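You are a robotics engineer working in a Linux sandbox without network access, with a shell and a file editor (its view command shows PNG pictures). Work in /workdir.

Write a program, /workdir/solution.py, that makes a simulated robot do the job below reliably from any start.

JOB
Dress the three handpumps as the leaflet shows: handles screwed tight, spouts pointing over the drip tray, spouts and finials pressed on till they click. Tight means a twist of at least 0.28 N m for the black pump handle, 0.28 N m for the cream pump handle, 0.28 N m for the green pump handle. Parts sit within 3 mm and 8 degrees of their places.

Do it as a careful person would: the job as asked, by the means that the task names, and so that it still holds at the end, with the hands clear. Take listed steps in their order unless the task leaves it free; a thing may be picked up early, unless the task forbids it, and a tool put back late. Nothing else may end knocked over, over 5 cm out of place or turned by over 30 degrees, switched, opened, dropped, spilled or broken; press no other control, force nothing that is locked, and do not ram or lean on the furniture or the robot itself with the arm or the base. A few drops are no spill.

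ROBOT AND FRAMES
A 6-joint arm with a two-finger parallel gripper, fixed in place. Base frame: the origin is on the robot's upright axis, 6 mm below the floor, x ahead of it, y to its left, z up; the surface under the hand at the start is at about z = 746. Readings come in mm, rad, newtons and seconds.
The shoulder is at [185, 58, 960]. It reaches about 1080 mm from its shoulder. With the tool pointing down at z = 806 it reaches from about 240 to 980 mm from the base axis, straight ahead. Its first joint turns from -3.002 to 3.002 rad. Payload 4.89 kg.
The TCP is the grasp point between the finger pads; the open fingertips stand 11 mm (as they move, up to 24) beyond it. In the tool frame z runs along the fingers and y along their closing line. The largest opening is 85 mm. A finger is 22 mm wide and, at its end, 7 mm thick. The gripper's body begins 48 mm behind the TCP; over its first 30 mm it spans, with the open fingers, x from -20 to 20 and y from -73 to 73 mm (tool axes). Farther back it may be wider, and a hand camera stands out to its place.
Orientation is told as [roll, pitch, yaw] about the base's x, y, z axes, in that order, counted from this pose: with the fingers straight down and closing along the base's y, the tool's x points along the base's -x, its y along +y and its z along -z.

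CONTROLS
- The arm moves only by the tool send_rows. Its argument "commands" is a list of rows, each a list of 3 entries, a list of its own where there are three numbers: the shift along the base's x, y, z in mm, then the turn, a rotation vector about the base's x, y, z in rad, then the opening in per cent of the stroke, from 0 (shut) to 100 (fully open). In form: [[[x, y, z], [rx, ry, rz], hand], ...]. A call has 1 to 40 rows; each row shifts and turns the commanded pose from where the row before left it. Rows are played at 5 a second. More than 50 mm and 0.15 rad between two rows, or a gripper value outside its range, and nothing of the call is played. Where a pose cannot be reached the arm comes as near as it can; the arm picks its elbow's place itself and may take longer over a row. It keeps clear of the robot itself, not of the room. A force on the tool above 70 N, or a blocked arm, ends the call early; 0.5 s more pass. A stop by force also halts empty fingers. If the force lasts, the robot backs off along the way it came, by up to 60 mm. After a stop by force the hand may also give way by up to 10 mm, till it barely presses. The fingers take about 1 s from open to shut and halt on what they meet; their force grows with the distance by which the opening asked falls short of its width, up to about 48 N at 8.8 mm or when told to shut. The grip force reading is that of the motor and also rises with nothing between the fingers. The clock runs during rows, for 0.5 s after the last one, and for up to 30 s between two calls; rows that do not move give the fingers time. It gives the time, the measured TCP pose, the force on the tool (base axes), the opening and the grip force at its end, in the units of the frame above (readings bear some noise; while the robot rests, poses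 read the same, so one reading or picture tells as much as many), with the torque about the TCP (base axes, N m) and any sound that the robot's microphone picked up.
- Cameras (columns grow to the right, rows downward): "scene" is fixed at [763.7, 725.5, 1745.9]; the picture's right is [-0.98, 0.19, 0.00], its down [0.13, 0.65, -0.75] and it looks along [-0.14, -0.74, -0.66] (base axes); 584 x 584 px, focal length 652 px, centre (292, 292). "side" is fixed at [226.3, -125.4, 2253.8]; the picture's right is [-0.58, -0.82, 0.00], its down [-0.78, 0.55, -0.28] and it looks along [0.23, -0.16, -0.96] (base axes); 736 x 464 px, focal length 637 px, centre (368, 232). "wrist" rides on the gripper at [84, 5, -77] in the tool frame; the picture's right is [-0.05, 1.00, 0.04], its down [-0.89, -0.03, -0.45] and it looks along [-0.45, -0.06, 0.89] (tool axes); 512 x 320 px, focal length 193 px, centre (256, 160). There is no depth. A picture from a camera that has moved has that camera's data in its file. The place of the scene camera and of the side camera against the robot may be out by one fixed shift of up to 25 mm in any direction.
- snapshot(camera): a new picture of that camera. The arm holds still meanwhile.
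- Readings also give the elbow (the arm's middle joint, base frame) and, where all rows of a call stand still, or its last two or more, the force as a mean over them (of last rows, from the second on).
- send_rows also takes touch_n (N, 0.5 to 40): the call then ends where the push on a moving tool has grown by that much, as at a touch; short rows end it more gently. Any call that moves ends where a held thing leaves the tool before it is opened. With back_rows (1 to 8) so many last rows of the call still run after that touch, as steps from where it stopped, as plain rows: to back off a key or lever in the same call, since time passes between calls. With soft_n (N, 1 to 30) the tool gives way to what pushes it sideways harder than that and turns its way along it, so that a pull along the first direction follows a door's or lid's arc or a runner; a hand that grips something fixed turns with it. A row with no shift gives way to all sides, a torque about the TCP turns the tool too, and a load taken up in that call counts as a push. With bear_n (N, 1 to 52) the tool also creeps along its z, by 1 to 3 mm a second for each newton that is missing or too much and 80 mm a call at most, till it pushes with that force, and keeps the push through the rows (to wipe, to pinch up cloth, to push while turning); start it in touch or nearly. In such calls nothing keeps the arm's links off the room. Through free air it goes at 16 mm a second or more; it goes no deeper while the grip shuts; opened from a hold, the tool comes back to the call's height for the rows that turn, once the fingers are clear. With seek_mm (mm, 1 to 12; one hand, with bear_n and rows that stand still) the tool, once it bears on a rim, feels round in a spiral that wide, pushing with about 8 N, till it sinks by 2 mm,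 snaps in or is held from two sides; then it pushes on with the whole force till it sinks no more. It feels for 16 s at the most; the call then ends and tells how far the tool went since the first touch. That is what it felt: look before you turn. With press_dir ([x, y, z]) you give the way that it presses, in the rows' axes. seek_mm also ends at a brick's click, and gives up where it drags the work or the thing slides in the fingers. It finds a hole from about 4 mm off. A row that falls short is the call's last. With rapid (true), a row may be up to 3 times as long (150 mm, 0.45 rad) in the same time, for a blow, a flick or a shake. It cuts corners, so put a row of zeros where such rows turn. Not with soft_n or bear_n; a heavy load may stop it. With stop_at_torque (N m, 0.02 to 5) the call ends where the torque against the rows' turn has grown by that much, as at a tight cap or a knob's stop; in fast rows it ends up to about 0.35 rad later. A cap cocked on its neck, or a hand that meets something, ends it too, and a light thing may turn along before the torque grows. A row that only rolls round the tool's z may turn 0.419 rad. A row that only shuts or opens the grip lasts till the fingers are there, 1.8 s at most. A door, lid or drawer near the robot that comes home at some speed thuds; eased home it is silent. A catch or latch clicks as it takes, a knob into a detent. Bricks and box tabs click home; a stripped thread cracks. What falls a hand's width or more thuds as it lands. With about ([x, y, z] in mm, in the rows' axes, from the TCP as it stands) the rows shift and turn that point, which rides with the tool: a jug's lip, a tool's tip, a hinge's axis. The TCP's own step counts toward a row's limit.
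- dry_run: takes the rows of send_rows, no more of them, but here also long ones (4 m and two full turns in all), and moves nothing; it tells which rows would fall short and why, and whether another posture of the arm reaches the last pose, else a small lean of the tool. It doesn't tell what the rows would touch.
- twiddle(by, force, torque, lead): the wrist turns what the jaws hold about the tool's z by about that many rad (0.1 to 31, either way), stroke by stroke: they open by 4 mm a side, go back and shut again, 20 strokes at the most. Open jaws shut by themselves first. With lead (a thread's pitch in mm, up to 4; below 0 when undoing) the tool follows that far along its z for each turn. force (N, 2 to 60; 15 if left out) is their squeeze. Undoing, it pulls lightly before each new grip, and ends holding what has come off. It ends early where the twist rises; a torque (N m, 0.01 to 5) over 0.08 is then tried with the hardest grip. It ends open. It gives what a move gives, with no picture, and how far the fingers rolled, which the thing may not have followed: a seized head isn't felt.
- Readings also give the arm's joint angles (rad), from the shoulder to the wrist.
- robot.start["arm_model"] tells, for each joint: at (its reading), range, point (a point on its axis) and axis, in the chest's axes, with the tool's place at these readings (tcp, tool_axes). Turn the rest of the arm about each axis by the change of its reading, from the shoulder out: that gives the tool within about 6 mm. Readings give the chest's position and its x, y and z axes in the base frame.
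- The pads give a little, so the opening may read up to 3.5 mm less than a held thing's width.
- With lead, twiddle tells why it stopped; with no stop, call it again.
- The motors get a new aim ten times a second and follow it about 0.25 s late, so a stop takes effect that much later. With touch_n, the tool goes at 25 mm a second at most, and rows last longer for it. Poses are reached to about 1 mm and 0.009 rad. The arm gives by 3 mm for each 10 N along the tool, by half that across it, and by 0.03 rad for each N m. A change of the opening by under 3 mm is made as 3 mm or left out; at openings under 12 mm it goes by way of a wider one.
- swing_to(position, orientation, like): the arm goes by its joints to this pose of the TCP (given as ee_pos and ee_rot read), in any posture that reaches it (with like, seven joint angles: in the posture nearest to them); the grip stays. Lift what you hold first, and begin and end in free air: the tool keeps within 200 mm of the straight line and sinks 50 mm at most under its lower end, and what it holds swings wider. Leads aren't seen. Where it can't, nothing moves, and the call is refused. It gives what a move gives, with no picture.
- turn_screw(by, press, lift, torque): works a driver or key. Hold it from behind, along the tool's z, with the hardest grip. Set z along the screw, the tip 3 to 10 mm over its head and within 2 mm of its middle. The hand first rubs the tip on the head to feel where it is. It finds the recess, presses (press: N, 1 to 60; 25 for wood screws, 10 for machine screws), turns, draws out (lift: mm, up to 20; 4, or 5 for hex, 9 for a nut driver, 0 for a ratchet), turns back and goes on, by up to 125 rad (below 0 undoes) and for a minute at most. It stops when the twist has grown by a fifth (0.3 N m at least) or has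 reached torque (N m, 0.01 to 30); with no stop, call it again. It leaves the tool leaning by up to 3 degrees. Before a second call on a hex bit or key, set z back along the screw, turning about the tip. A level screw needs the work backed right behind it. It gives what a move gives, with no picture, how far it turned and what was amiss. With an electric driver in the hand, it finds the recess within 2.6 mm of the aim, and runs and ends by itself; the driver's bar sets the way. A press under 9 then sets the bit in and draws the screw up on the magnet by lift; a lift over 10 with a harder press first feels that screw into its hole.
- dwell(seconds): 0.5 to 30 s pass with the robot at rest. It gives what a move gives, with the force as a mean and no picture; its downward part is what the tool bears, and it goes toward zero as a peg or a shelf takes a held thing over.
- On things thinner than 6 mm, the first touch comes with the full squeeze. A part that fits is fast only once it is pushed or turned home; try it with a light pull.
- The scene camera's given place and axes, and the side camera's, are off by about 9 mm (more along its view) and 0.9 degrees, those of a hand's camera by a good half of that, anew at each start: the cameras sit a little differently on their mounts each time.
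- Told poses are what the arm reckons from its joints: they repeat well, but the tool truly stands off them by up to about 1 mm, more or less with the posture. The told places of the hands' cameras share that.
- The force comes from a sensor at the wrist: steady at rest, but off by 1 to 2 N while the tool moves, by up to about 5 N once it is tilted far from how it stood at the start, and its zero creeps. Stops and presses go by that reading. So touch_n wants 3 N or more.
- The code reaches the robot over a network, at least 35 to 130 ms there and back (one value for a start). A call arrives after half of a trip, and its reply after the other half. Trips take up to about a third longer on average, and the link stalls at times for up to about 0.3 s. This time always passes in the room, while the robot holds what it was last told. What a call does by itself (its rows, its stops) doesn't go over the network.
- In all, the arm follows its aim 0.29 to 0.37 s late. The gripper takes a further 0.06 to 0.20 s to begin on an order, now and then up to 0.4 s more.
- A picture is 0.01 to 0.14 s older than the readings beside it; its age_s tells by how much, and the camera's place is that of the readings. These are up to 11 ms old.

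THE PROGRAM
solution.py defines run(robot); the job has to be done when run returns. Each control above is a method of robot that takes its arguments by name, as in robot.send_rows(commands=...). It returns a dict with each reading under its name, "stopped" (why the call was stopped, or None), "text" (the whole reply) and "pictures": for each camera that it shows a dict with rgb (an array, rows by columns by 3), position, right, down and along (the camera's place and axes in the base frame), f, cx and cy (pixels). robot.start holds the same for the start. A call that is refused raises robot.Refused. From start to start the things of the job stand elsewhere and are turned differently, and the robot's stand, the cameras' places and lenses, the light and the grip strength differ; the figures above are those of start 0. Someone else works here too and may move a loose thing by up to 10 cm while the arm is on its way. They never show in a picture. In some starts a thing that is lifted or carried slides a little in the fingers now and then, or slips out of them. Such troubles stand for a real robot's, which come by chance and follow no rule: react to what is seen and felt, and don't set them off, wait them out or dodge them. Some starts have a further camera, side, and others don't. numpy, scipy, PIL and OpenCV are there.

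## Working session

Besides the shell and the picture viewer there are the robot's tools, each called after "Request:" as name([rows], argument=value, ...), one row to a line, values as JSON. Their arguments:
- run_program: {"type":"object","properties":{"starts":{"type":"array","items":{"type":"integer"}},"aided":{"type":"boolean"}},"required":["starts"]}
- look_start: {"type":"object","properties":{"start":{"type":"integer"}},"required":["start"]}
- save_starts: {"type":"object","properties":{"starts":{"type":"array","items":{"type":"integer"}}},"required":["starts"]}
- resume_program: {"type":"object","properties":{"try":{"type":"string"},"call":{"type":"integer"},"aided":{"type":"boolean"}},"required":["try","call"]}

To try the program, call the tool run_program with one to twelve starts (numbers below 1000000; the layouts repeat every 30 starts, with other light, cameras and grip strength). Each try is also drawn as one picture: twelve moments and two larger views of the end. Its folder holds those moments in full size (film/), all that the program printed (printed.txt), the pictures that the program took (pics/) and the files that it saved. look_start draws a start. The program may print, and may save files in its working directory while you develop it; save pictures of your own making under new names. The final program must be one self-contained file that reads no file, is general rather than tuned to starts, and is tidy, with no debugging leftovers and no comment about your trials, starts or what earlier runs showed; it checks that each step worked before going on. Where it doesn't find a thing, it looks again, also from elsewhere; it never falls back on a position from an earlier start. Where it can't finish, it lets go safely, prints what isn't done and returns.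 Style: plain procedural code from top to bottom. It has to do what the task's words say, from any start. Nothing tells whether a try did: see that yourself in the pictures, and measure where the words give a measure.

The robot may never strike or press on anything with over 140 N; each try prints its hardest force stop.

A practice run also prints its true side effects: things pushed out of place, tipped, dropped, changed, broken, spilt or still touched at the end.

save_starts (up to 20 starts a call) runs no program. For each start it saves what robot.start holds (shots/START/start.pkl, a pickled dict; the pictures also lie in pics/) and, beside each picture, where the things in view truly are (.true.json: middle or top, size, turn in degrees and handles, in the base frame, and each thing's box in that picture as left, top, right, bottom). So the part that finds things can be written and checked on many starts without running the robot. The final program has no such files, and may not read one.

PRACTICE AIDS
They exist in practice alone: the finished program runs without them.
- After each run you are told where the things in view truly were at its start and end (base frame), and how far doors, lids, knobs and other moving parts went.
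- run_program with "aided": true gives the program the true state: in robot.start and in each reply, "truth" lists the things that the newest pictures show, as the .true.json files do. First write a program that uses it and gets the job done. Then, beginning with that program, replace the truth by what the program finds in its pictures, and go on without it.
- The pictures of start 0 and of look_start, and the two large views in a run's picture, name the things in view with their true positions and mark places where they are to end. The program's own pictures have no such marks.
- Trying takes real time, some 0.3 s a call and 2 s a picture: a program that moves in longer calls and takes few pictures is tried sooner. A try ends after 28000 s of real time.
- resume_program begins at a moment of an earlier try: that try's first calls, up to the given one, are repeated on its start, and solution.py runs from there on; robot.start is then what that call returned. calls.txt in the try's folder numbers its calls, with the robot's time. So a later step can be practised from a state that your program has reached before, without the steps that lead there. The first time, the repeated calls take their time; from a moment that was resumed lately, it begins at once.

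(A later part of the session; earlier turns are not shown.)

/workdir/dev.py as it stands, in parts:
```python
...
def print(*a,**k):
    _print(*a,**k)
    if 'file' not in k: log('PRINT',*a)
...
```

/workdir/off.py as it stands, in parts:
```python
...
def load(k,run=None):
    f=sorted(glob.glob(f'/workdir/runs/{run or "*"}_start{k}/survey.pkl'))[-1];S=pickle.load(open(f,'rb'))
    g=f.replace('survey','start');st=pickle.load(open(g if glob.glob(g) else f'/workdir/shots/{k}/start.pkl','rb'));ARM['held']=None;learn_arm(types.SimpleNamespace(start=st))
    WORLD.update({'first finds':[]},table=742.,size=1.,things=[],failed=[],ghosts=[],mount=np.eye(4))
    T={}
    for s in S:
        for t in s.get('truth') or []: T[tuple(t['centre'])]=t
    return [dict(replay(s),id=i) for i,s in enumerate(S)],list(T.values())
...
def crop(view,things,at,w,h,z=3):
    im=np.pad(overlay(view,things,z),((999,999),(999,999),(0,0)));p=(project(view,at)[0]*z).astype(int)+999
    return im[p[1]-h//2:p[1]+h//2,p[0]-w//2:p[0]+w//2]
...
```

View /workdir/v/a.png

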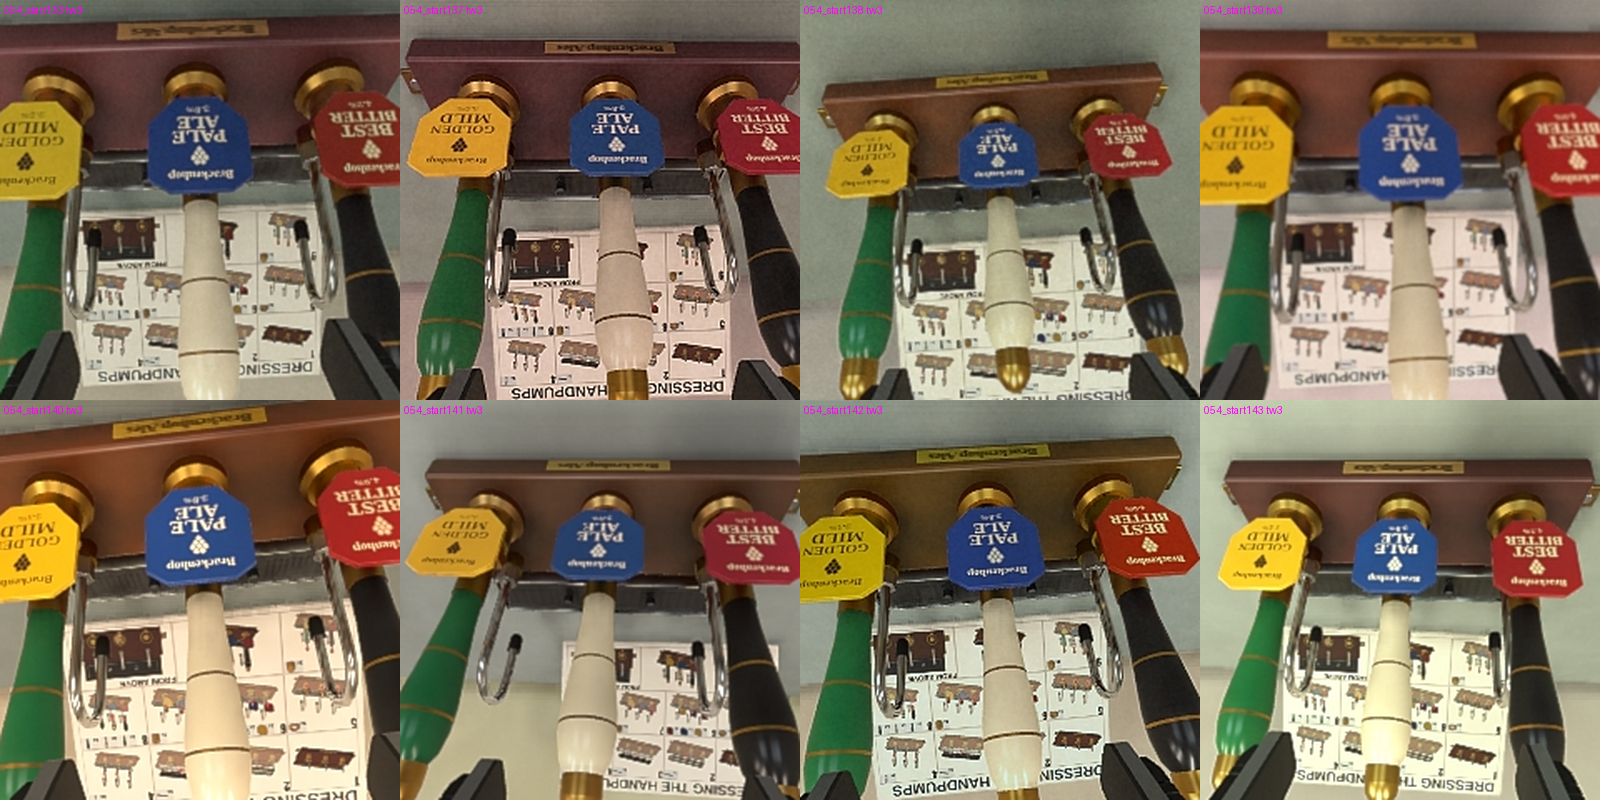

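Request:
run_program(starts=[70014,70015,70016,70017,70018,70019,70020,70021])

```text
start 70014: the program ran to its end; ended at 1764 s after 711 calls; force stops 0; side effects: none; picture: runs/055_start70014/film.png
truly, at the start (base frame, mm): drip tray middle [423.0, -172.0, 758.0], turned 78.0 degrees; drip grid middle [620.0, -370.0, 762.0], turned -17.0 degrees; pillar collar middle [379.0, 225.0, 755.0], turned -7.0 degrees; red pump clip middle [619.0, -447.0, 785.0], turned 13.0 degrees; handle ferrule middle [826.0, 171.0, 761.0], turned -43.0 degrees; pillar collar middle [424.0, 341.0, 755.0], turned 123.0 degrees; blue pump clip middle [593.0, -668.0, 785.0], turned -124.0 degrees; handle ferrule middle [441.0, 69.0, 761.0], turned 116.0 degrees; pillar collar middle [706.0, 192.0, 755.0], turned 3.0 degrees; yellow pump clip middle [797.0, -280.0, 785.0], turned 126.0 degrees; handle ferrule middle [577.0, 114.0, 761.0], turned -148.0 degrees; black pump handle middle [757.0, 305.0, 777.0], turned -155.0 degrees; brass finial middle [513.0, 88.0, 761.0], turned 8.0 degrees; swan neck spout middle [559.0, -540.0, 849.0], turned -76.0 degrees; cream pump handle middle [474.0, 381.0, 763.0], turned 84.0 degrees; brass finial middle [642.0, 125.0, 761.0], turned 101.0 degrees
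truly, at the end (base frame, mm): drip tray middle [726.0, -107.0, 764.0], turned 91.0 degrees; drip grid middle [725.0, -107.0, 772.0], turned 91.0 degrees; pillar collar middle [599.0, 5.0, 786.0], turned 9.0 degrees; red pump clip middle [588.0, 5.0, 862.0], turned -90.0 degrees; handle ferrule middle [603.0, -222.0, 855.0], turned -17.0 degrees; pillar collar middle [603.0, -222.0, 786.0], turned 34.0 degrees; blue pump clip middle [589.0, -109.0, 862.0], turned -89.0 degrees; handle ferrule middle [600.0, 5.0, 855.0], turned 131.0 degrees; pillar collar middle [601.0, -108.0, 786.0], turned -66.0 degrees; yellow pump clip middle [591.0, -222.0, 862.0], turned -89.0 degrees; handle ferrule middle [601.0, -109.0, 855.0], turned -117.0 degrees; black pump handle middle [600.0, 5.0, 954.0], turned -79.0 degrees; brass finial middle [600.0, 5.0, 1044.0], turned -156.0 degrees; swan neck spout middle [687.0, 5.0, 866.0], turned -92.0 degrees; cream pump handle middle [601.0, -108.0, 954.0], turned -109.0 degrees; brass finial middle [603.0, -222.0, 1044.0], turned -63.0 degrees
Trouble: the ferrule is not where it was.
The three pumps are dressed.

start 70015: the program ran to its end; ended at 1962 s after 793 calls; force stops 0; side effects: none; picture: runs/055_start70015/film.png
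truly, at the start (base frame, mm): drip tray middle [361.0, -677.0, 752.0], turned -42.0 degrees; drip grid middle [463.0, -396.0, 756.0], turned -129.0 degrees; pillar collar middle [633.0, -238.0, 749.0], turned -132.0 degrees; red pump clip middle [439.0, -872.0, 778.0], turned 72.0 degrees; handle ferrule middle [557.0, -123.0, 755.0], turned 57.0 degrees; pillar collar middle [406.0, -310.0, 749.0], turned -54.0 degrees; blue pump clip middle [349.0, -397.0, 778.0], turned 30.0 degrees; handle ferrule middle [754.0, -395.0, 755.0], turned -43.0 degrees; pillar collar middle [885.0, -352.0, 749.0], turned 13.0 degrees; yellow pump clip middle [188.0, -847.0, 778.0], turned 24.0 degrees; handle ferrule middle [669.0, -63.0, 755.0], turned -78.0 degrees; black pump handle middle [641.0, -225.0, 772.0], turned -131.0 degrees; brass finial middle [814.0, -28.0, 756.0], turned 56.0 degrees; swan neck spout middle [175.0, -656.0, 839.0], turned -135.0 degrees; cream pump handle middle [869.0, -474.0, 758.0], turned -140.0 degrees; brass finial middle [814.0, -312.0, 756.0], turned -65.0 degrees
truly, at the end (base frame, mm): drip tray middle [626.0, -565.0, 758.0], turned 45.0 degrees; drip grid middle [625.0, -564.0, 766.0], turned 45.0 degrees; pillar collar middle [466.0, -556.0, 779.0], turned 30.0 degrees; red pump clip middle [610.0, -396.0, 851.0], turned -135.0 degrees; handle ferrule middle [465.0, -556.0, 844.0], turned -9.0 degrees; pillar collar middle [618.0, -405.0, 779.0], turned -114.0 degrees; blue pump clip middle [534.0, -472.0, 851.0], turned -137.0 degrees; handle ferrule middle [618.0, -404.0, 844.0], turned 75.0 degrees; pillar collar middle [542.0, -481.0, 779.0], turned 28.0 degrees; yellow pump clip middle [457.0, -548.0, 851.0], turned -135.0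 degrees; handle ferrule middle [542.0, -480.0, 844.0], turned -95.0 degrees; black pump handle middle [619.0, -404.0, 939.0], turned -150.0 degrees; brass finial middle [542.0, -480.0, 1024.0], turned -148.0 degrees; swan neck spout middle [677.0, -463.0, 855.0], turned -134.0 degrees; cream pump handle middle [542.0, -480.0, 939.0], turned -153.0 degrees; brass finial middle [466.0, -556.0, 1024.0], turned 83.0 degrees
Trouble: the spout is not where it was.
Trouble: the collar is not where it was.
Trouble: the black handle is not where it was.
Trouble: the ferrule is not where it was.
The three pumps are dressed.

start 70016: the program ran to its end; ended at 2199 s after 904 calls; force stops 0; side effects: none; picture: runs/055_start70016/film.png
truly, at the start (base frame, mm): drip tray middle [386.0, -320.0, 742.0], turned -103.0 degrees; drip grid middle [428.0, -599.0, 746.0], turned -25.0 degrees; pillar collar middle [512.0, -146.0, 739.0], turned -35.0 degrees; red pump clip middle [76.0, -610.0, 768.0], turned -26.0 degrees; handle ferrule middle [522.0, -50.0, 745.0], turned -7.0 degrees; pillar collar middle [678.0, -177.0, 739.0], turned -131.0 degrees; blue pump clip middle [189.0, -439.0, 768.0], turned 143.0 degrees; handle ferrule middle [967.0, -36.0, 745.0], turned 138.0 degrees; pillar collar middle [896.0, -24.0, 739.0], turned 103.0 degrees; yellow pump clip middle [307.0, -911.0, 768.0], turned -76.0 degrees; handle ferrule middle [839.0, -354.0, 745.0], turned 52.0 degrees; black pump handle middle [561.0, -213.0, 747.0], turned -88.0 degrees; brass finial middle [815.0, -205.0, 745.0], turned 175.0 degrees; swan neck spout middle [263.0, -607.0, 830.0], turned -143.0 degrees; cream pump handle middle [671.0, -191.0, 762.0], turned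 23.0 degrees; brass finial middle [625.0, 4.0, 745.0], turned -137.0 degrees
truly, at the end (base frame, mm): drip tray middle [611.0, -470.0, 748.0], turned -129.0 degrees; drip grid middle [611.0, -469.0, 756.0], turned 51.0 degrees; pillar collar middle [586.0, -307.0, 769.0], turned -5.0 degrees; red pump clip middle [577.0, -300.0, 842.0], turned -130.0 degrees; handle ferrule middle [587.0, -308.0, 835.0], turned -76.0 degrees; pillar collar middle [448.0, -477.0, 769.0], turned 24.0 degrees; blue pump clip middle [508.0, -386.0, 842.0], turned -129.0 degrees; handle ferrule middle [517.0, -392.0, 835.0], turned -92.0 degrees; pillar collar middle [518.0, -393.0, 769.0], turned -11.0 degrees; yellow pump clip middle [439.0, -470.0, 842.0], turned -129.0 degrees; handle ferrule middle [449.0, -477.0, 835.0], turned 103.0 degrees; black pump handle middle [587.0, -308.0, 931.0], turned 129.0 degrees; brass finial middle [517.0, -393.0, 1018.0], turned -29.0 degrees; swan neck spout middle [652.0, -361.0, 846.0], turned -129.0 degrees; cream pump handle middle [517.0, -393.0, 931.0], turned 121.0 degrees; brass finial middle [587.0, -308.0, 1018.0], turned 11.0 degrees
Trouble: the ferrule slipped out of the fingers.
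Trouble: the cream handle slipped out of the fingers.
The three pumps are dressed.

start 70017: the program ran to its end; ended at 1963 s after 802 calls; force stops 0; side effects: none; picture: runs/055_start70017/film.png
truly, at the start (base frame, mm): drip tray middle [454.0, -358.0, 756.0], turned 14.0 degrees; drip grid middle [413.0, -654.0, 759.0], turned -46.0 degrees; pillar collar middle [566.0, -185.0, 753.0], turned 104.0 degrees; red pump clip middle [288.0, -671.0, 781.0], turned 139.0 degrees; handle ferrule middle [518.0, -446.0, 759.0], turned 162.0 degrees; pillar collar middle [721.0, -281.0, 753.0], turned -139.0 degrees; blue pump clip middle [230.0, -527.0, 781.0], turned -140.0 degrees; handle ferrule middle [831.0, -138.0, 759.0], turned -4.0 degrees; pillar collar middle [608.0, -255.0, 753.0], turned 133.0 degrees; yellow pump clip middle [365.0, -806.0, 781.0], turned 38.0 degrees; handle ferrule middle [893.0, -515.0, 759.0], turned 98.0 degrees; black pump handle middle [830.0, -266.0, 761.0], turned -140.0 degrees; brass finial middle [803.0, -394.0, 759.0], turned 121.0 degrees; swan neck spout middle [147.0, -704.0, 840.0], turned -155.0 degrees; cream pump handle middle [675.0, -158.0, 761.0], turned -164.0 degrees; brass finial middle [818.0, -490.0, 759.0], turned -159.0 degrees
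truly, at the end (base frame, mm): drip tray middle [644.0, -565.0, 761.0], turned -140.0 degrees; drip grid middle [645.0, -565.0, 769.0], turned -140.0 degrees; pillar collar middle [569.0, -477.0, 782.0], turned 84.0 degrees; red pump clip middle [641.0, -399.0, 852.0], turned -139.0 degrees; handle ferrule middle [489.0, -545.0, 846.0], turned -57.0 degrees; pillar collar middle [489.0, -545.0, 782.0], turned -112.0 degrees; blue pump clip middle [561.0, -468.0, 852.0], turned -139.0 degrees; handle ferrule middle [649.0, -408.0, 846.0], turned 171.0 degrees; pillar collar middle [649.0, -408.0, 782.0], turned 160.0 degrees; yellow pump clip middle [481.0, -537.0, 852.0], turned -139.0 degrees; handle ferrule middle [569.0, -477.0, 846.0], turned -27.0 degrees; black pump handle middle [649.0, -408.0, 938.0], turned -76.0 degrees; brass finial middle [489.0, -545.0, 1022.0], turned -82.0 degrees; swan neck spout middle [702.0, -470.0, 856.0], turned -139.0 degrees; cream pump handle middle [569.0, -477.0, 938.0], turned -76.0 degrees; brass finial middle [649.0, -408.0, 1022.0], turned -101.0 degrees
Trouble: the red clip is not where it was.
The three pumps are dressed.

start 70018: the program ran to its end; ended at 1700 s after 678 calls; force stops 0; side effects: none; picture: runs/055_start70018/film.png
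truly, at the start (base frame, mm): drip tray middle [450.0, -259.0, 752.0], turned -144.0 degrees; drip grid middle [386.0, -518.0, 756.0], turned 145.0 degrees; pillar collar middle [957.0, -10.0, 749.0], turned 178.0 degrees; red pump clip middle [541.0, -632.0, 777.0], turned -100.0 degrees; handle ferrule middle [637.0, -172.0, 755.0], turned 158.0 degrees; pillar collar middle [792.0, -282.0, 749.0], turned 97.0 degrees; blue pump clip middle [321.0, -757.0, 777.0], turned -176.0 degrees; handle ferrule middle [681.0, 11.0, 755.0], turned 130.0 degrees; pillar collar middle [632.0, -95.0, 749.0], turned -102.0 degrees; yellow pump clip middle [265.0, -356.0, 777.0], turned -11.0 degrees; handle ferrule middle [725.0, -240.0, 755.0], turned -160.0 degrees; black pump handle middle [698.0, -170.0, 757.0], turned -50.0 degrees; brass finial middle [739.0, 100.0, 756.0], turned 144.0 degrees; swan neck spout middle [207.0, -508.0, 835.0], turned -124.0 degrees; cream pump handle middle [937.0, -248.0, 762.0], turned 10.0 degrees; brass finial middle [435.0, -158.0, 756.0], turned -158.0 degrees
truly, at the end (base frame, mm): drip tray middle [632.0, -437.0, 758.0], turned -136.0 degrees; drip grid middle [633.0, -437.0, 765.0], turned -135.0 degrees; pillar collar middle [553.0, -356.0, 778.0], turned 85.0 degrees; red pump clip middle [619.0, -275.0, 847.0], turned -136.0 degrees; handle ferrule middle [480.0, -426.0, 840.0], turned -23.0 degrees; pillar collar middle [480.0, -426.0, 778.0], turned 136.0 degrees; blue pump clip middle [546.0, -347.0, 847.0], turned -136.0 degrees; handle ferrule middle [627.0, -284.0, 840.0], turned -35.0 degrees; pillar collar middle [627.0, -284.0, 778.0], turned 152.0 degrees; yellow pump clip middle [472.0, -418.0, 847.0],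 turned -136.0 degrees; handle ferrule middle [554.0, -355.0, 840.0], turned -85.0 degrees; black pump handle middle [627.0, -284.0, 930.0], turned -57.0 degrees; brass finial middle [627.0, -284.0, 1012.0], turned -67.0 degrees; swan neck spout middle [683.0, -340.0, 851.0], turned -136.0 degrees; cream pump handle middle [554.0, -355.0, 930.0], turned 99.0 degrees; brass finial middle [554.0, -355.0, 1012.0], turned -8.0 degrees
The three pumps are dressed.

start 70019: the program ran to its end; ended at 1914 s after 787 calls; force stops 0; side effects: none; picture: runs/055_start70019/film.png
truly, at the start (base frame, mm): drip tray middle [481.0, -365.0, 760.0], turned -114.0 degrees; drip grid middle [659.0, -565.0, 764.0], turned 12.0 degrees; pillar collar middle [483.0, -45.0, 757.0], turned -160.0 degrees; red pump clip middle [474.0, -617.0, 786.0], turned -44.0 degrees; handle ferrule middle [881.0, 65.0, 763.0], turned -24.0 degrees; pillar collar middle [707.0, -79.0, 757.0], turned 21.0 degrees; blue pump clip middle [862.0, -649.0, 786.0], turned -84.0 degrees; handle ferrule middle [535.0, -96.0, 763.0], turned 147.0 degrees; pillar collar middle [570.0, 9.0, 757.0], turned 172.0 degrees; yellow pump clip middle [662.0, -817.0, 786.0], turned -168.0 degrees; handle ferrule middle [868.0, -12.0, 763.0], turned -127.0 degrees; black pump handle middle [721.0, 48.0, 765.0], turned 75.0 degrees; brass finial middle [666.0, -106.0, 763.0], turned -166.0 degrees; swan neck spout middle [555.0, -687.0, 848.0], turned -97.0 degrees; cream pump handle middle [792.0, -24.0, 765.0], turned -103.0 degrees; brass finial middle [761.0, -86.0, 763.0], turned 41.0 degrees
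truly, at the end (base frame, mm): drip tray middle [760.0, -290.0, 766.0], turned 92.0 degrees; drip grid middle [759.0, -290.0, 774.0], turned -88.0 degrees; pillar collar middle [638.0, -294.0, 787.0], turned 146.0 degrees; red pump clip middle [622.0, -184.0, 861.0], turned -88.0 degrees; handle ferrule middle [635.0, -184.0, 854.0], turned 144.0 degrees; pillar collar middle [642.0, -404.0, 787.0], turned -142.0 degrees; blue pump clip middle [626.0, -294.0, 861.0], turned -88.0 degrees; handle ferrule middle [638.0, -294.0, 854.0], turned 72.0 degrees; pillar collar middle [634.0, -184.0, 787.0], turned 9.0 degrees; yellow pump clip middle [629.0, -404.0, 861.0], turned -88.0 degrees; handle ferrule middle [641.0, -403.0, 854.0], turned 159.0 degrees; black pump handle middle [635.0, -183.0, 950.0], turned -143.0 degrees; brass finial middle [641.0, -404.0, 1038.0], turned 32.0 degrees; swan neck spout middle [719.0, -181.0, 865.0], turned -89.0 degrees; cream pump handle middle [638.0, -293.0, 950.0], turned 64.0 degrees; brass finial middle [638.0, -293.0, 1038.0], turned -123.0 degrees
Trouble: the spout slipped out of the fingers.
The three pumps are dressed.

start 70020: the program ran to its end; ended at 1801 s after 741 calls; force stops 0; side effects: none; picture: runs/055_start70020/film.png
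truly, at the start (base frame, mm): drip tray middle [467.0, -302.0, 756.0], turned 40.0 degrees; drip grid middle [457.0, -592.0, 760.0], turned -41.0 degrees; pillar collar middle [632.0, -90.0, 753.0], turned -122.0 degrees; red pump clip middle [231.0, -382.0, 781.0], turned 67.0 degrees; handle ferrule middle [662.0, 53.0, 759.0], turned 117.0 degrees; pillar collar middle [521.0, -86.0, 753.0], turned -132.0 degrees; blue pump clip middle [184.0, -548.0, 781.0], turned -94.0 degrees; handle ferrule middle [830.0, -344.0, 759.0], turned -92.0 degrees; pillar collar middle [1009.0, -314.0, 753.0], turned -149.0 degrees; yellow pump clip middle [337.0, -672.0, 781.0], turned 63.0 degrees; handle ferrule middle [756.0, -274.0, 759.0], turned -44.0 degrees; black pump handle middle [656.0, -146.0, 761.0], turned -42.0 degrees; brass finial middle [315.0, -320.0, 760.0], turned -8.0 degrees; swan neck spout middle [164.0, -645.0, 840.0], turned -127.0 degrees; cream pump handle middle [665.0, 26.0, 762.0], turned -81.0 degrees; brass finial middle [805.0, -232.0, 760.0], turned 100.0 degrees
truly, at the end (base frame, mm): drip tray middle [625.0, -448.0, 762.0], turned -130.0 degrees; drip grid middle [623.0, -449.0, 770.0], turned 50.0 degrees; pillar collar middle [536.0, -375.0, 782.0], turned 0.0 degrees; red pump clip middle [595.0, -287.0, 852.0], turned -130.0 degrees; handle ferrule middle [469.0, -455.0, 846.0], turned 163.0 degrees; pillar collar middle [604.0, -294.0, 782.0], turned -98.0 degrees; blue pump clip middle [528.0, -367.0, 852.0], turned -130.0 degrees; handle ferrule middle [604.0, -295.0, 846.0], turned 29.0 degrees; pillar collar middle [469.0, -454.0, 782.0], turned 171.0 degrees; yellow pump clip middle [461.0, -448.0, 852.0], turned -130.0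 degrees; handle ferrule middle [537.0, -374.0, 846.0], turned 51.0 degrees; black pump handle middle [604.0, -294.0, 938.0], turned -83.0 degrees; brass finial middle [537.0, -374.0, 1021.0], turned 151.0 degrees; swan neck spout middle [666.0, -346.0, 856.0], turned -130.0 degrees; cream pump handle middle [537.0, -374.0, 938.0], turned 86.0 degrees; brass finial middle [469.0, -454.0, 1021.0], turned -106.0 degrees
The three pumps are dressed.

start 70021: the program ran to its end; ended at 2045 s after 805 calls; force stops 0; side effects: none; picture: runs/055_start70021/film.png
truly, at the start (base frame, mm): drip tray middle [363.0, -345.0, 760.0], turned -124.0 degrees; drip grid middle [327.0, -630.0, 764.0], turned 129.0 degrees; pillar collar middle [724.0, -430.0, 757.0], turned -151.0 degrees; red pump clip middle [195.0, -444.0, 786.0], turned -136.0 degrees; handle ferrule middle [606.0, -326.0, 763.0], turned -61.0 degrees; pillar collar middle [703.0, -278.0, 757.0], turned -123.0 degrees; blue pump clip middle [422.0, -825.0, 786.0], turned -164.0 degrees; handle ferrule middle [930.0, -420.0, 763.0], turned 94.0 degrees; pillar collar middle [899.0, -485.0, 757.0], turned 145.0 degrees; yellow pump clip middle [140.0, -881.0, 786.0], turned -18.0 degrees; handle ferrule middle [680.0, -578.0, 763.0], turned -95.0 degrees; black pump handle middle [658.0, -469.0, 845.0], turned 32.0 degrees; brass finial middle [923.0, -163.0, 763.0], turned -132.0 degrees; swan neck spout middle [150.0, -651.0, 848.0], turned -141.0 degrees; cream pump handle middle [536.0, -221.0, 766.0], turned 178.0 degrees; brass finial middle [600.0, -96.0, 763.0], turned 121.0 degrees
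truly, at the end (base frame, mm): drip tray middle [566.0, -580.0, 766.0], turned -142.0 degrees; drip grid middle [566.0, -579.0, 774.0], turned -142.0 degrees; pillar collar middle [491.0, -485.0, 787.0], turned -143.0 degrees; red pump clip middle [570.0, -408.0, 861.0], turned -141.0 degrees; handle ferrule middle [491.0, -486.0, 854.0], turned -143.0 degrees; pillar collar middle [578.0, -417.0, 787.0], turned 20.0 degrees; blue pump clip middle [484.0, -475.0, 861.0], turned -142.0 degrees; handle ferrule middle [404.0, -554.0, 854.0], turned -93.0 degrees; pillar collar middle [405.0, -553.0, 787.0], turned 124.0 degrees; yellow pump clip middle [397.0, -544.0, 861.0], turned -141.0 degrees; handle ferrule middle [578.0, -417.0, 854.0], turned 52.0 degrees; black pump handle middle [578.0, -417.0, 950.0], turned -36.0 degrees; brass finial middle [491.0, -486.0, 1038.0], turned 12.0 degrees; swan neck spout middle [630.0, -484.0, 865.0], turned -141.0 degrees; cream pump handle middle [491.0, -486.0, 950.0], turned 145.0 degrees; brass finial middle [577.0, -417.0, 1038.0], turned -96.0 degrees
Trouble: the grid is not where it was.
Trouble: the spout is not where it was.
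The three pumps are dressed.
```

```bash
cd /workdir && cat > t66.py <<'E'
import numpy as np,glob,json
from PIL import Image,ImageDraw
# start: ferrule z on the table, red clip xy, yellow clip xy, end z of tray grid collar clip ferrule handle finial spout, plinth yaw from spout
D={133:(746,475,-485,299,-632,749,757,771,848,841,941,1032,852,-140),137:(752,475,-413,334,-581,755,763,776,850,843,939,1026,854,-130),
138:(748,641,-315,493,-456,751,759,771,839,833,923,1004,843,-137),139:(760,581,-334,423,-505,763,772,785,864,856,958,1050,868,-133),
140:(745,663,-55,663,-280,748,757,770,846,839,937,1027,850,-91),141:(749,620,-225,468,-400,752,761,774,853,845,947,1040,857,-131),
142:(747,701,-336,535,-500,750,759,773,851,843,946,1038,855,-135),143:(756,599,-111,591,-317,759,766,779,848,841,932,1013,852,-91),
70014:(761,588,5,591,-222,764,772,786,862,855,954,1044,866,-92),70015:(755,610,-396,457,-548,758,766,779,851,844,939,1024,855,-134),
70016:(745,577,-300,439,-470,748,756,769,842,835,931,1018,846,-129),70017:(759,641,-399,481,-537,761,769,782,852,846,938,1022,856,-139),
70018:(755,619,-275,472,-418,758,765,778,847,840,930,1012,851,-136),70019:(763,622,-184,629,-404,766,774,787,861,854,950,1038,865,-89),
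70020:(759,595,-287,461,-448,762,770,782,852,846,938,1021,856,-130),70021:(763,570,-408,397,-544,766,774,787,861,854,950,1038,865,-141)}
N=np.array([16.85,25.05,37.85,111.7,104.65,201.2,288.1,115.15]);E=[];im=Image.new('RGB',(1600,1600))
for i,(k,d) in enumerate(D.items()):
    v=np.array(d[3:5])-d[1:3];s=np.hypot(*v)/220;t=d[0]-13.85*s;E.append([*(np.array(d[5:13])-t-N*s),d[13]-np.degrees(np.arctan2(v[1],v[0]))])
    r=glob.glob(f'runs/05[45]_start{k}')[0];j=json.load(open(r+'/pics/000_scene.json'));a=Image.open(sorted(glob.glob(r+'/film/11_*'))[0]).convert('RGB')
    p=np.array([(d[1]+d[3])/2,(d[2]+d[4])/2,t+140])-j['position'];z=p@j['along'];m=a.width/(2*j['cx'])
    u,w,h=m*(j['cx']+j['f']*(p@j['right'])/z),m*(j['cy']+j['f']*(p@j['down'])/z),m*j['f']*250/z
    a=a.crop((u-h,w-h,u+h,w+h)).resize((400,400),Image.LANCZOS);ImageDraw.Draw(a).text((4,4),str(k)+' twiddles %d'%open(r+'/calls.txt').read().count('twiddle'),fill='magenta');im.paste(a,(i%4*400,i//4*400))
print('max |err| tray grid collar clip ferrule handle finial spout spoutyaw',np.abs(E).max(0).round(1));im.save('v/a.png')
E
python3 t66.py; cat runs/05[45]*/printed.txt | sed 's/Trouble: the .* \(slipped\|is not where\)/\1/' | sort | uniq -c; cat runs/049*/printed.txt | sed 's/Trouble: the .* \(slipped\|is not where\)/\1/' | sort | uniq -c; cmp solution.py runs/055_start70021/solution.py && cmp solution.py runs/054_start133/solution.py && echo "solution.py is the file that was tried"
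```

```text
max |err| tray grid collar clip ferrule handle finial spout spoutyaw [0.9 0.8 0.7 1.  1.1 0.9 2.  1.6 2.8]
     16 The three pumps are dressed.
      1 Trouble: the hand met something on its way down to the collar.
      1 is not where it was put.
     12 is not where it was.
      9 slipped out of the fingers.
      1 Not done: no part is fitted.
      7 The three pumps are dressed.
      3 Trouble: axis 2 is out of bounds for array of dimension 1.
      1 Trouble: the hand met something on its way down to the tray.
      3 is not where it was.
      2 slipped out of the fingers.
solution.py is the file that was tried
```

View /workdir/v/a.png

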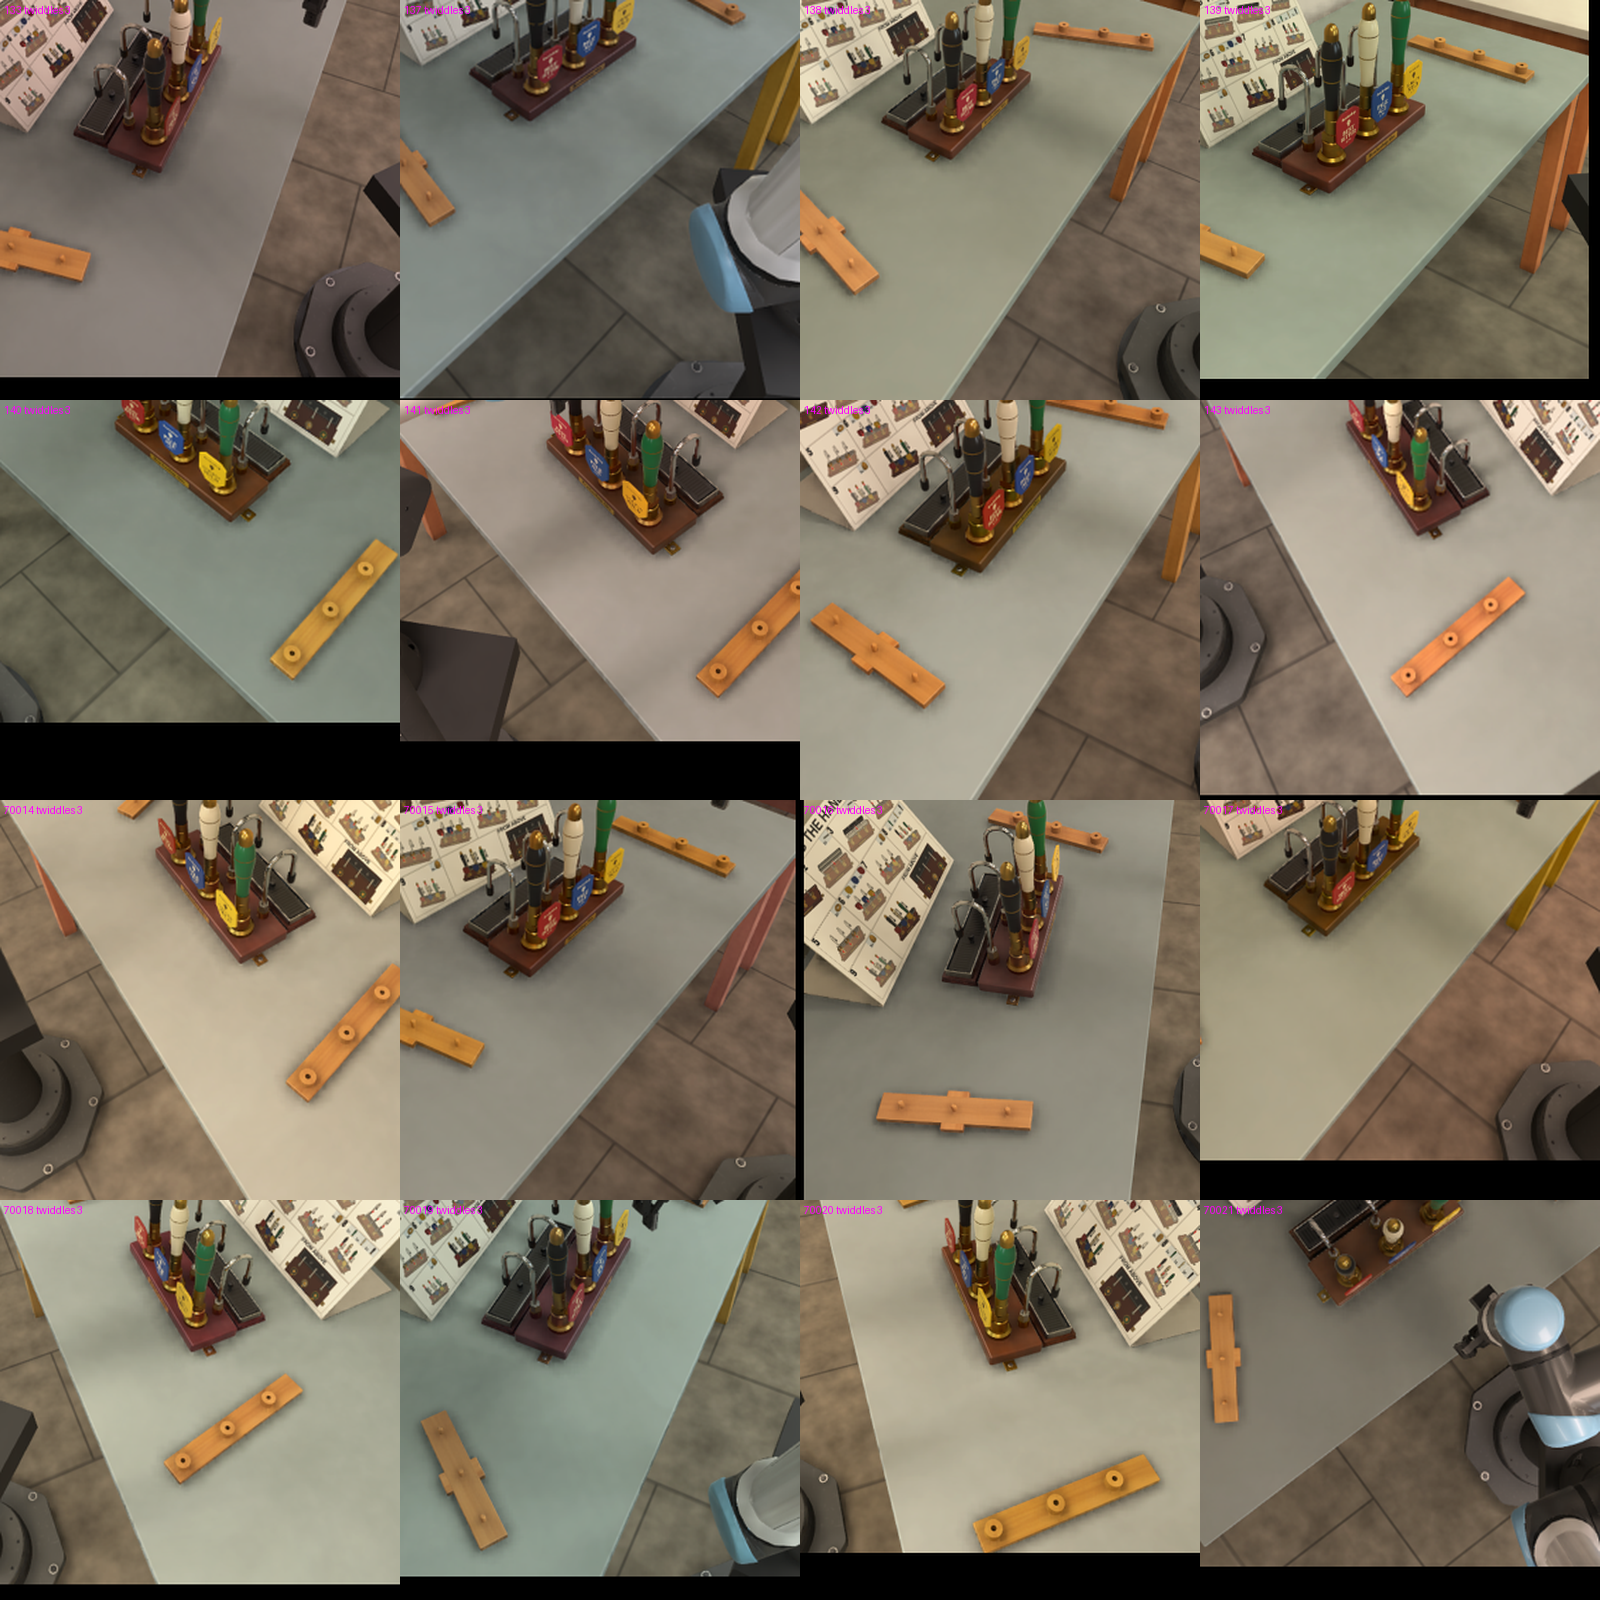

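```bash
cd /workdir && python3 -c "
from PIL import Image;import glob
print(Image.open(glob.glob('runs/055_start70021/film/11_*')[0]).size,Image.open('runs/055_start70021/pics/000_scene.png').size)" && sed -i "s/a=a.crop((u-h,w-h,u+h,w+h))/u,w,h=a.width*.5,a.height*.42,a.height*.27;a=a.crop((u-h,w-h,u+h,w+h))/" t66.py && python3 t66.py
```

```text
(640, 400) (584, 584)
max |err| tray grid collar clip ferrule handle finial spout spoutyaw [0.9 0.8 0.7 1.  1.1 0.9 2.  1.6 2.8]
```

```bash
cd /workdir && sed -i "s/u,w,h=a.width\*.5,a.height\*.42,a.height\*.27;/u+=a.width\/2-m*j['cx'];w+=a.height\/2-m*j['cy'];/; s/m=a.width\/(2\*j\['cx'\])/m=min(a.width\/(2*j['cx']),a.height\/(2*j['cy']))/" t66.py && python3 t66.py
```

```text
max |err| tray grid collar clip ferrule handle finial spout spoutyaw [0.9 0.8 0.7 1.  1.1 0.9 2.  1.6 2.8]
```

View /workdir/v/a.png

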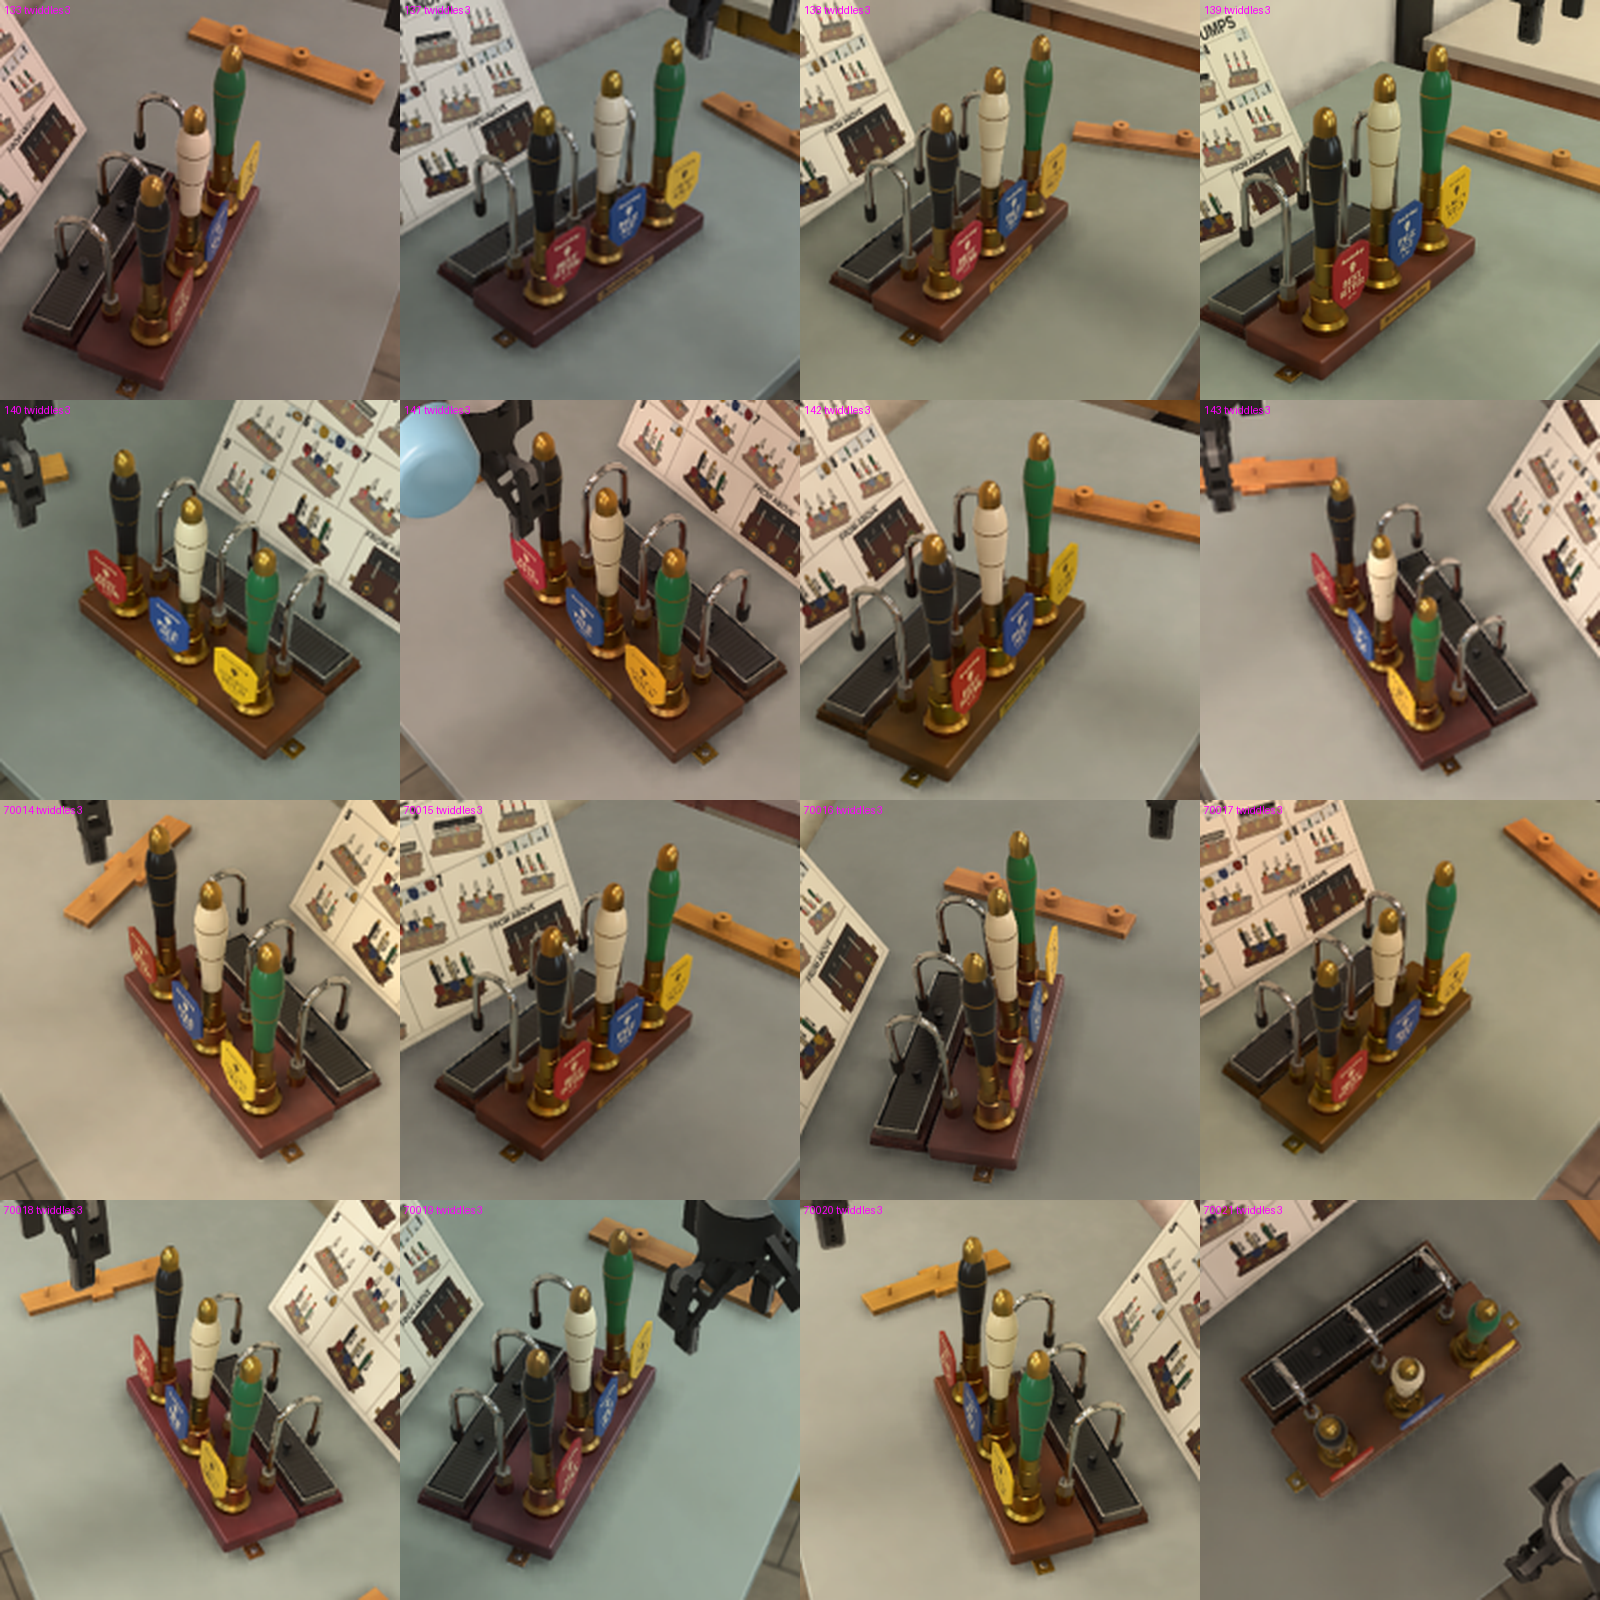

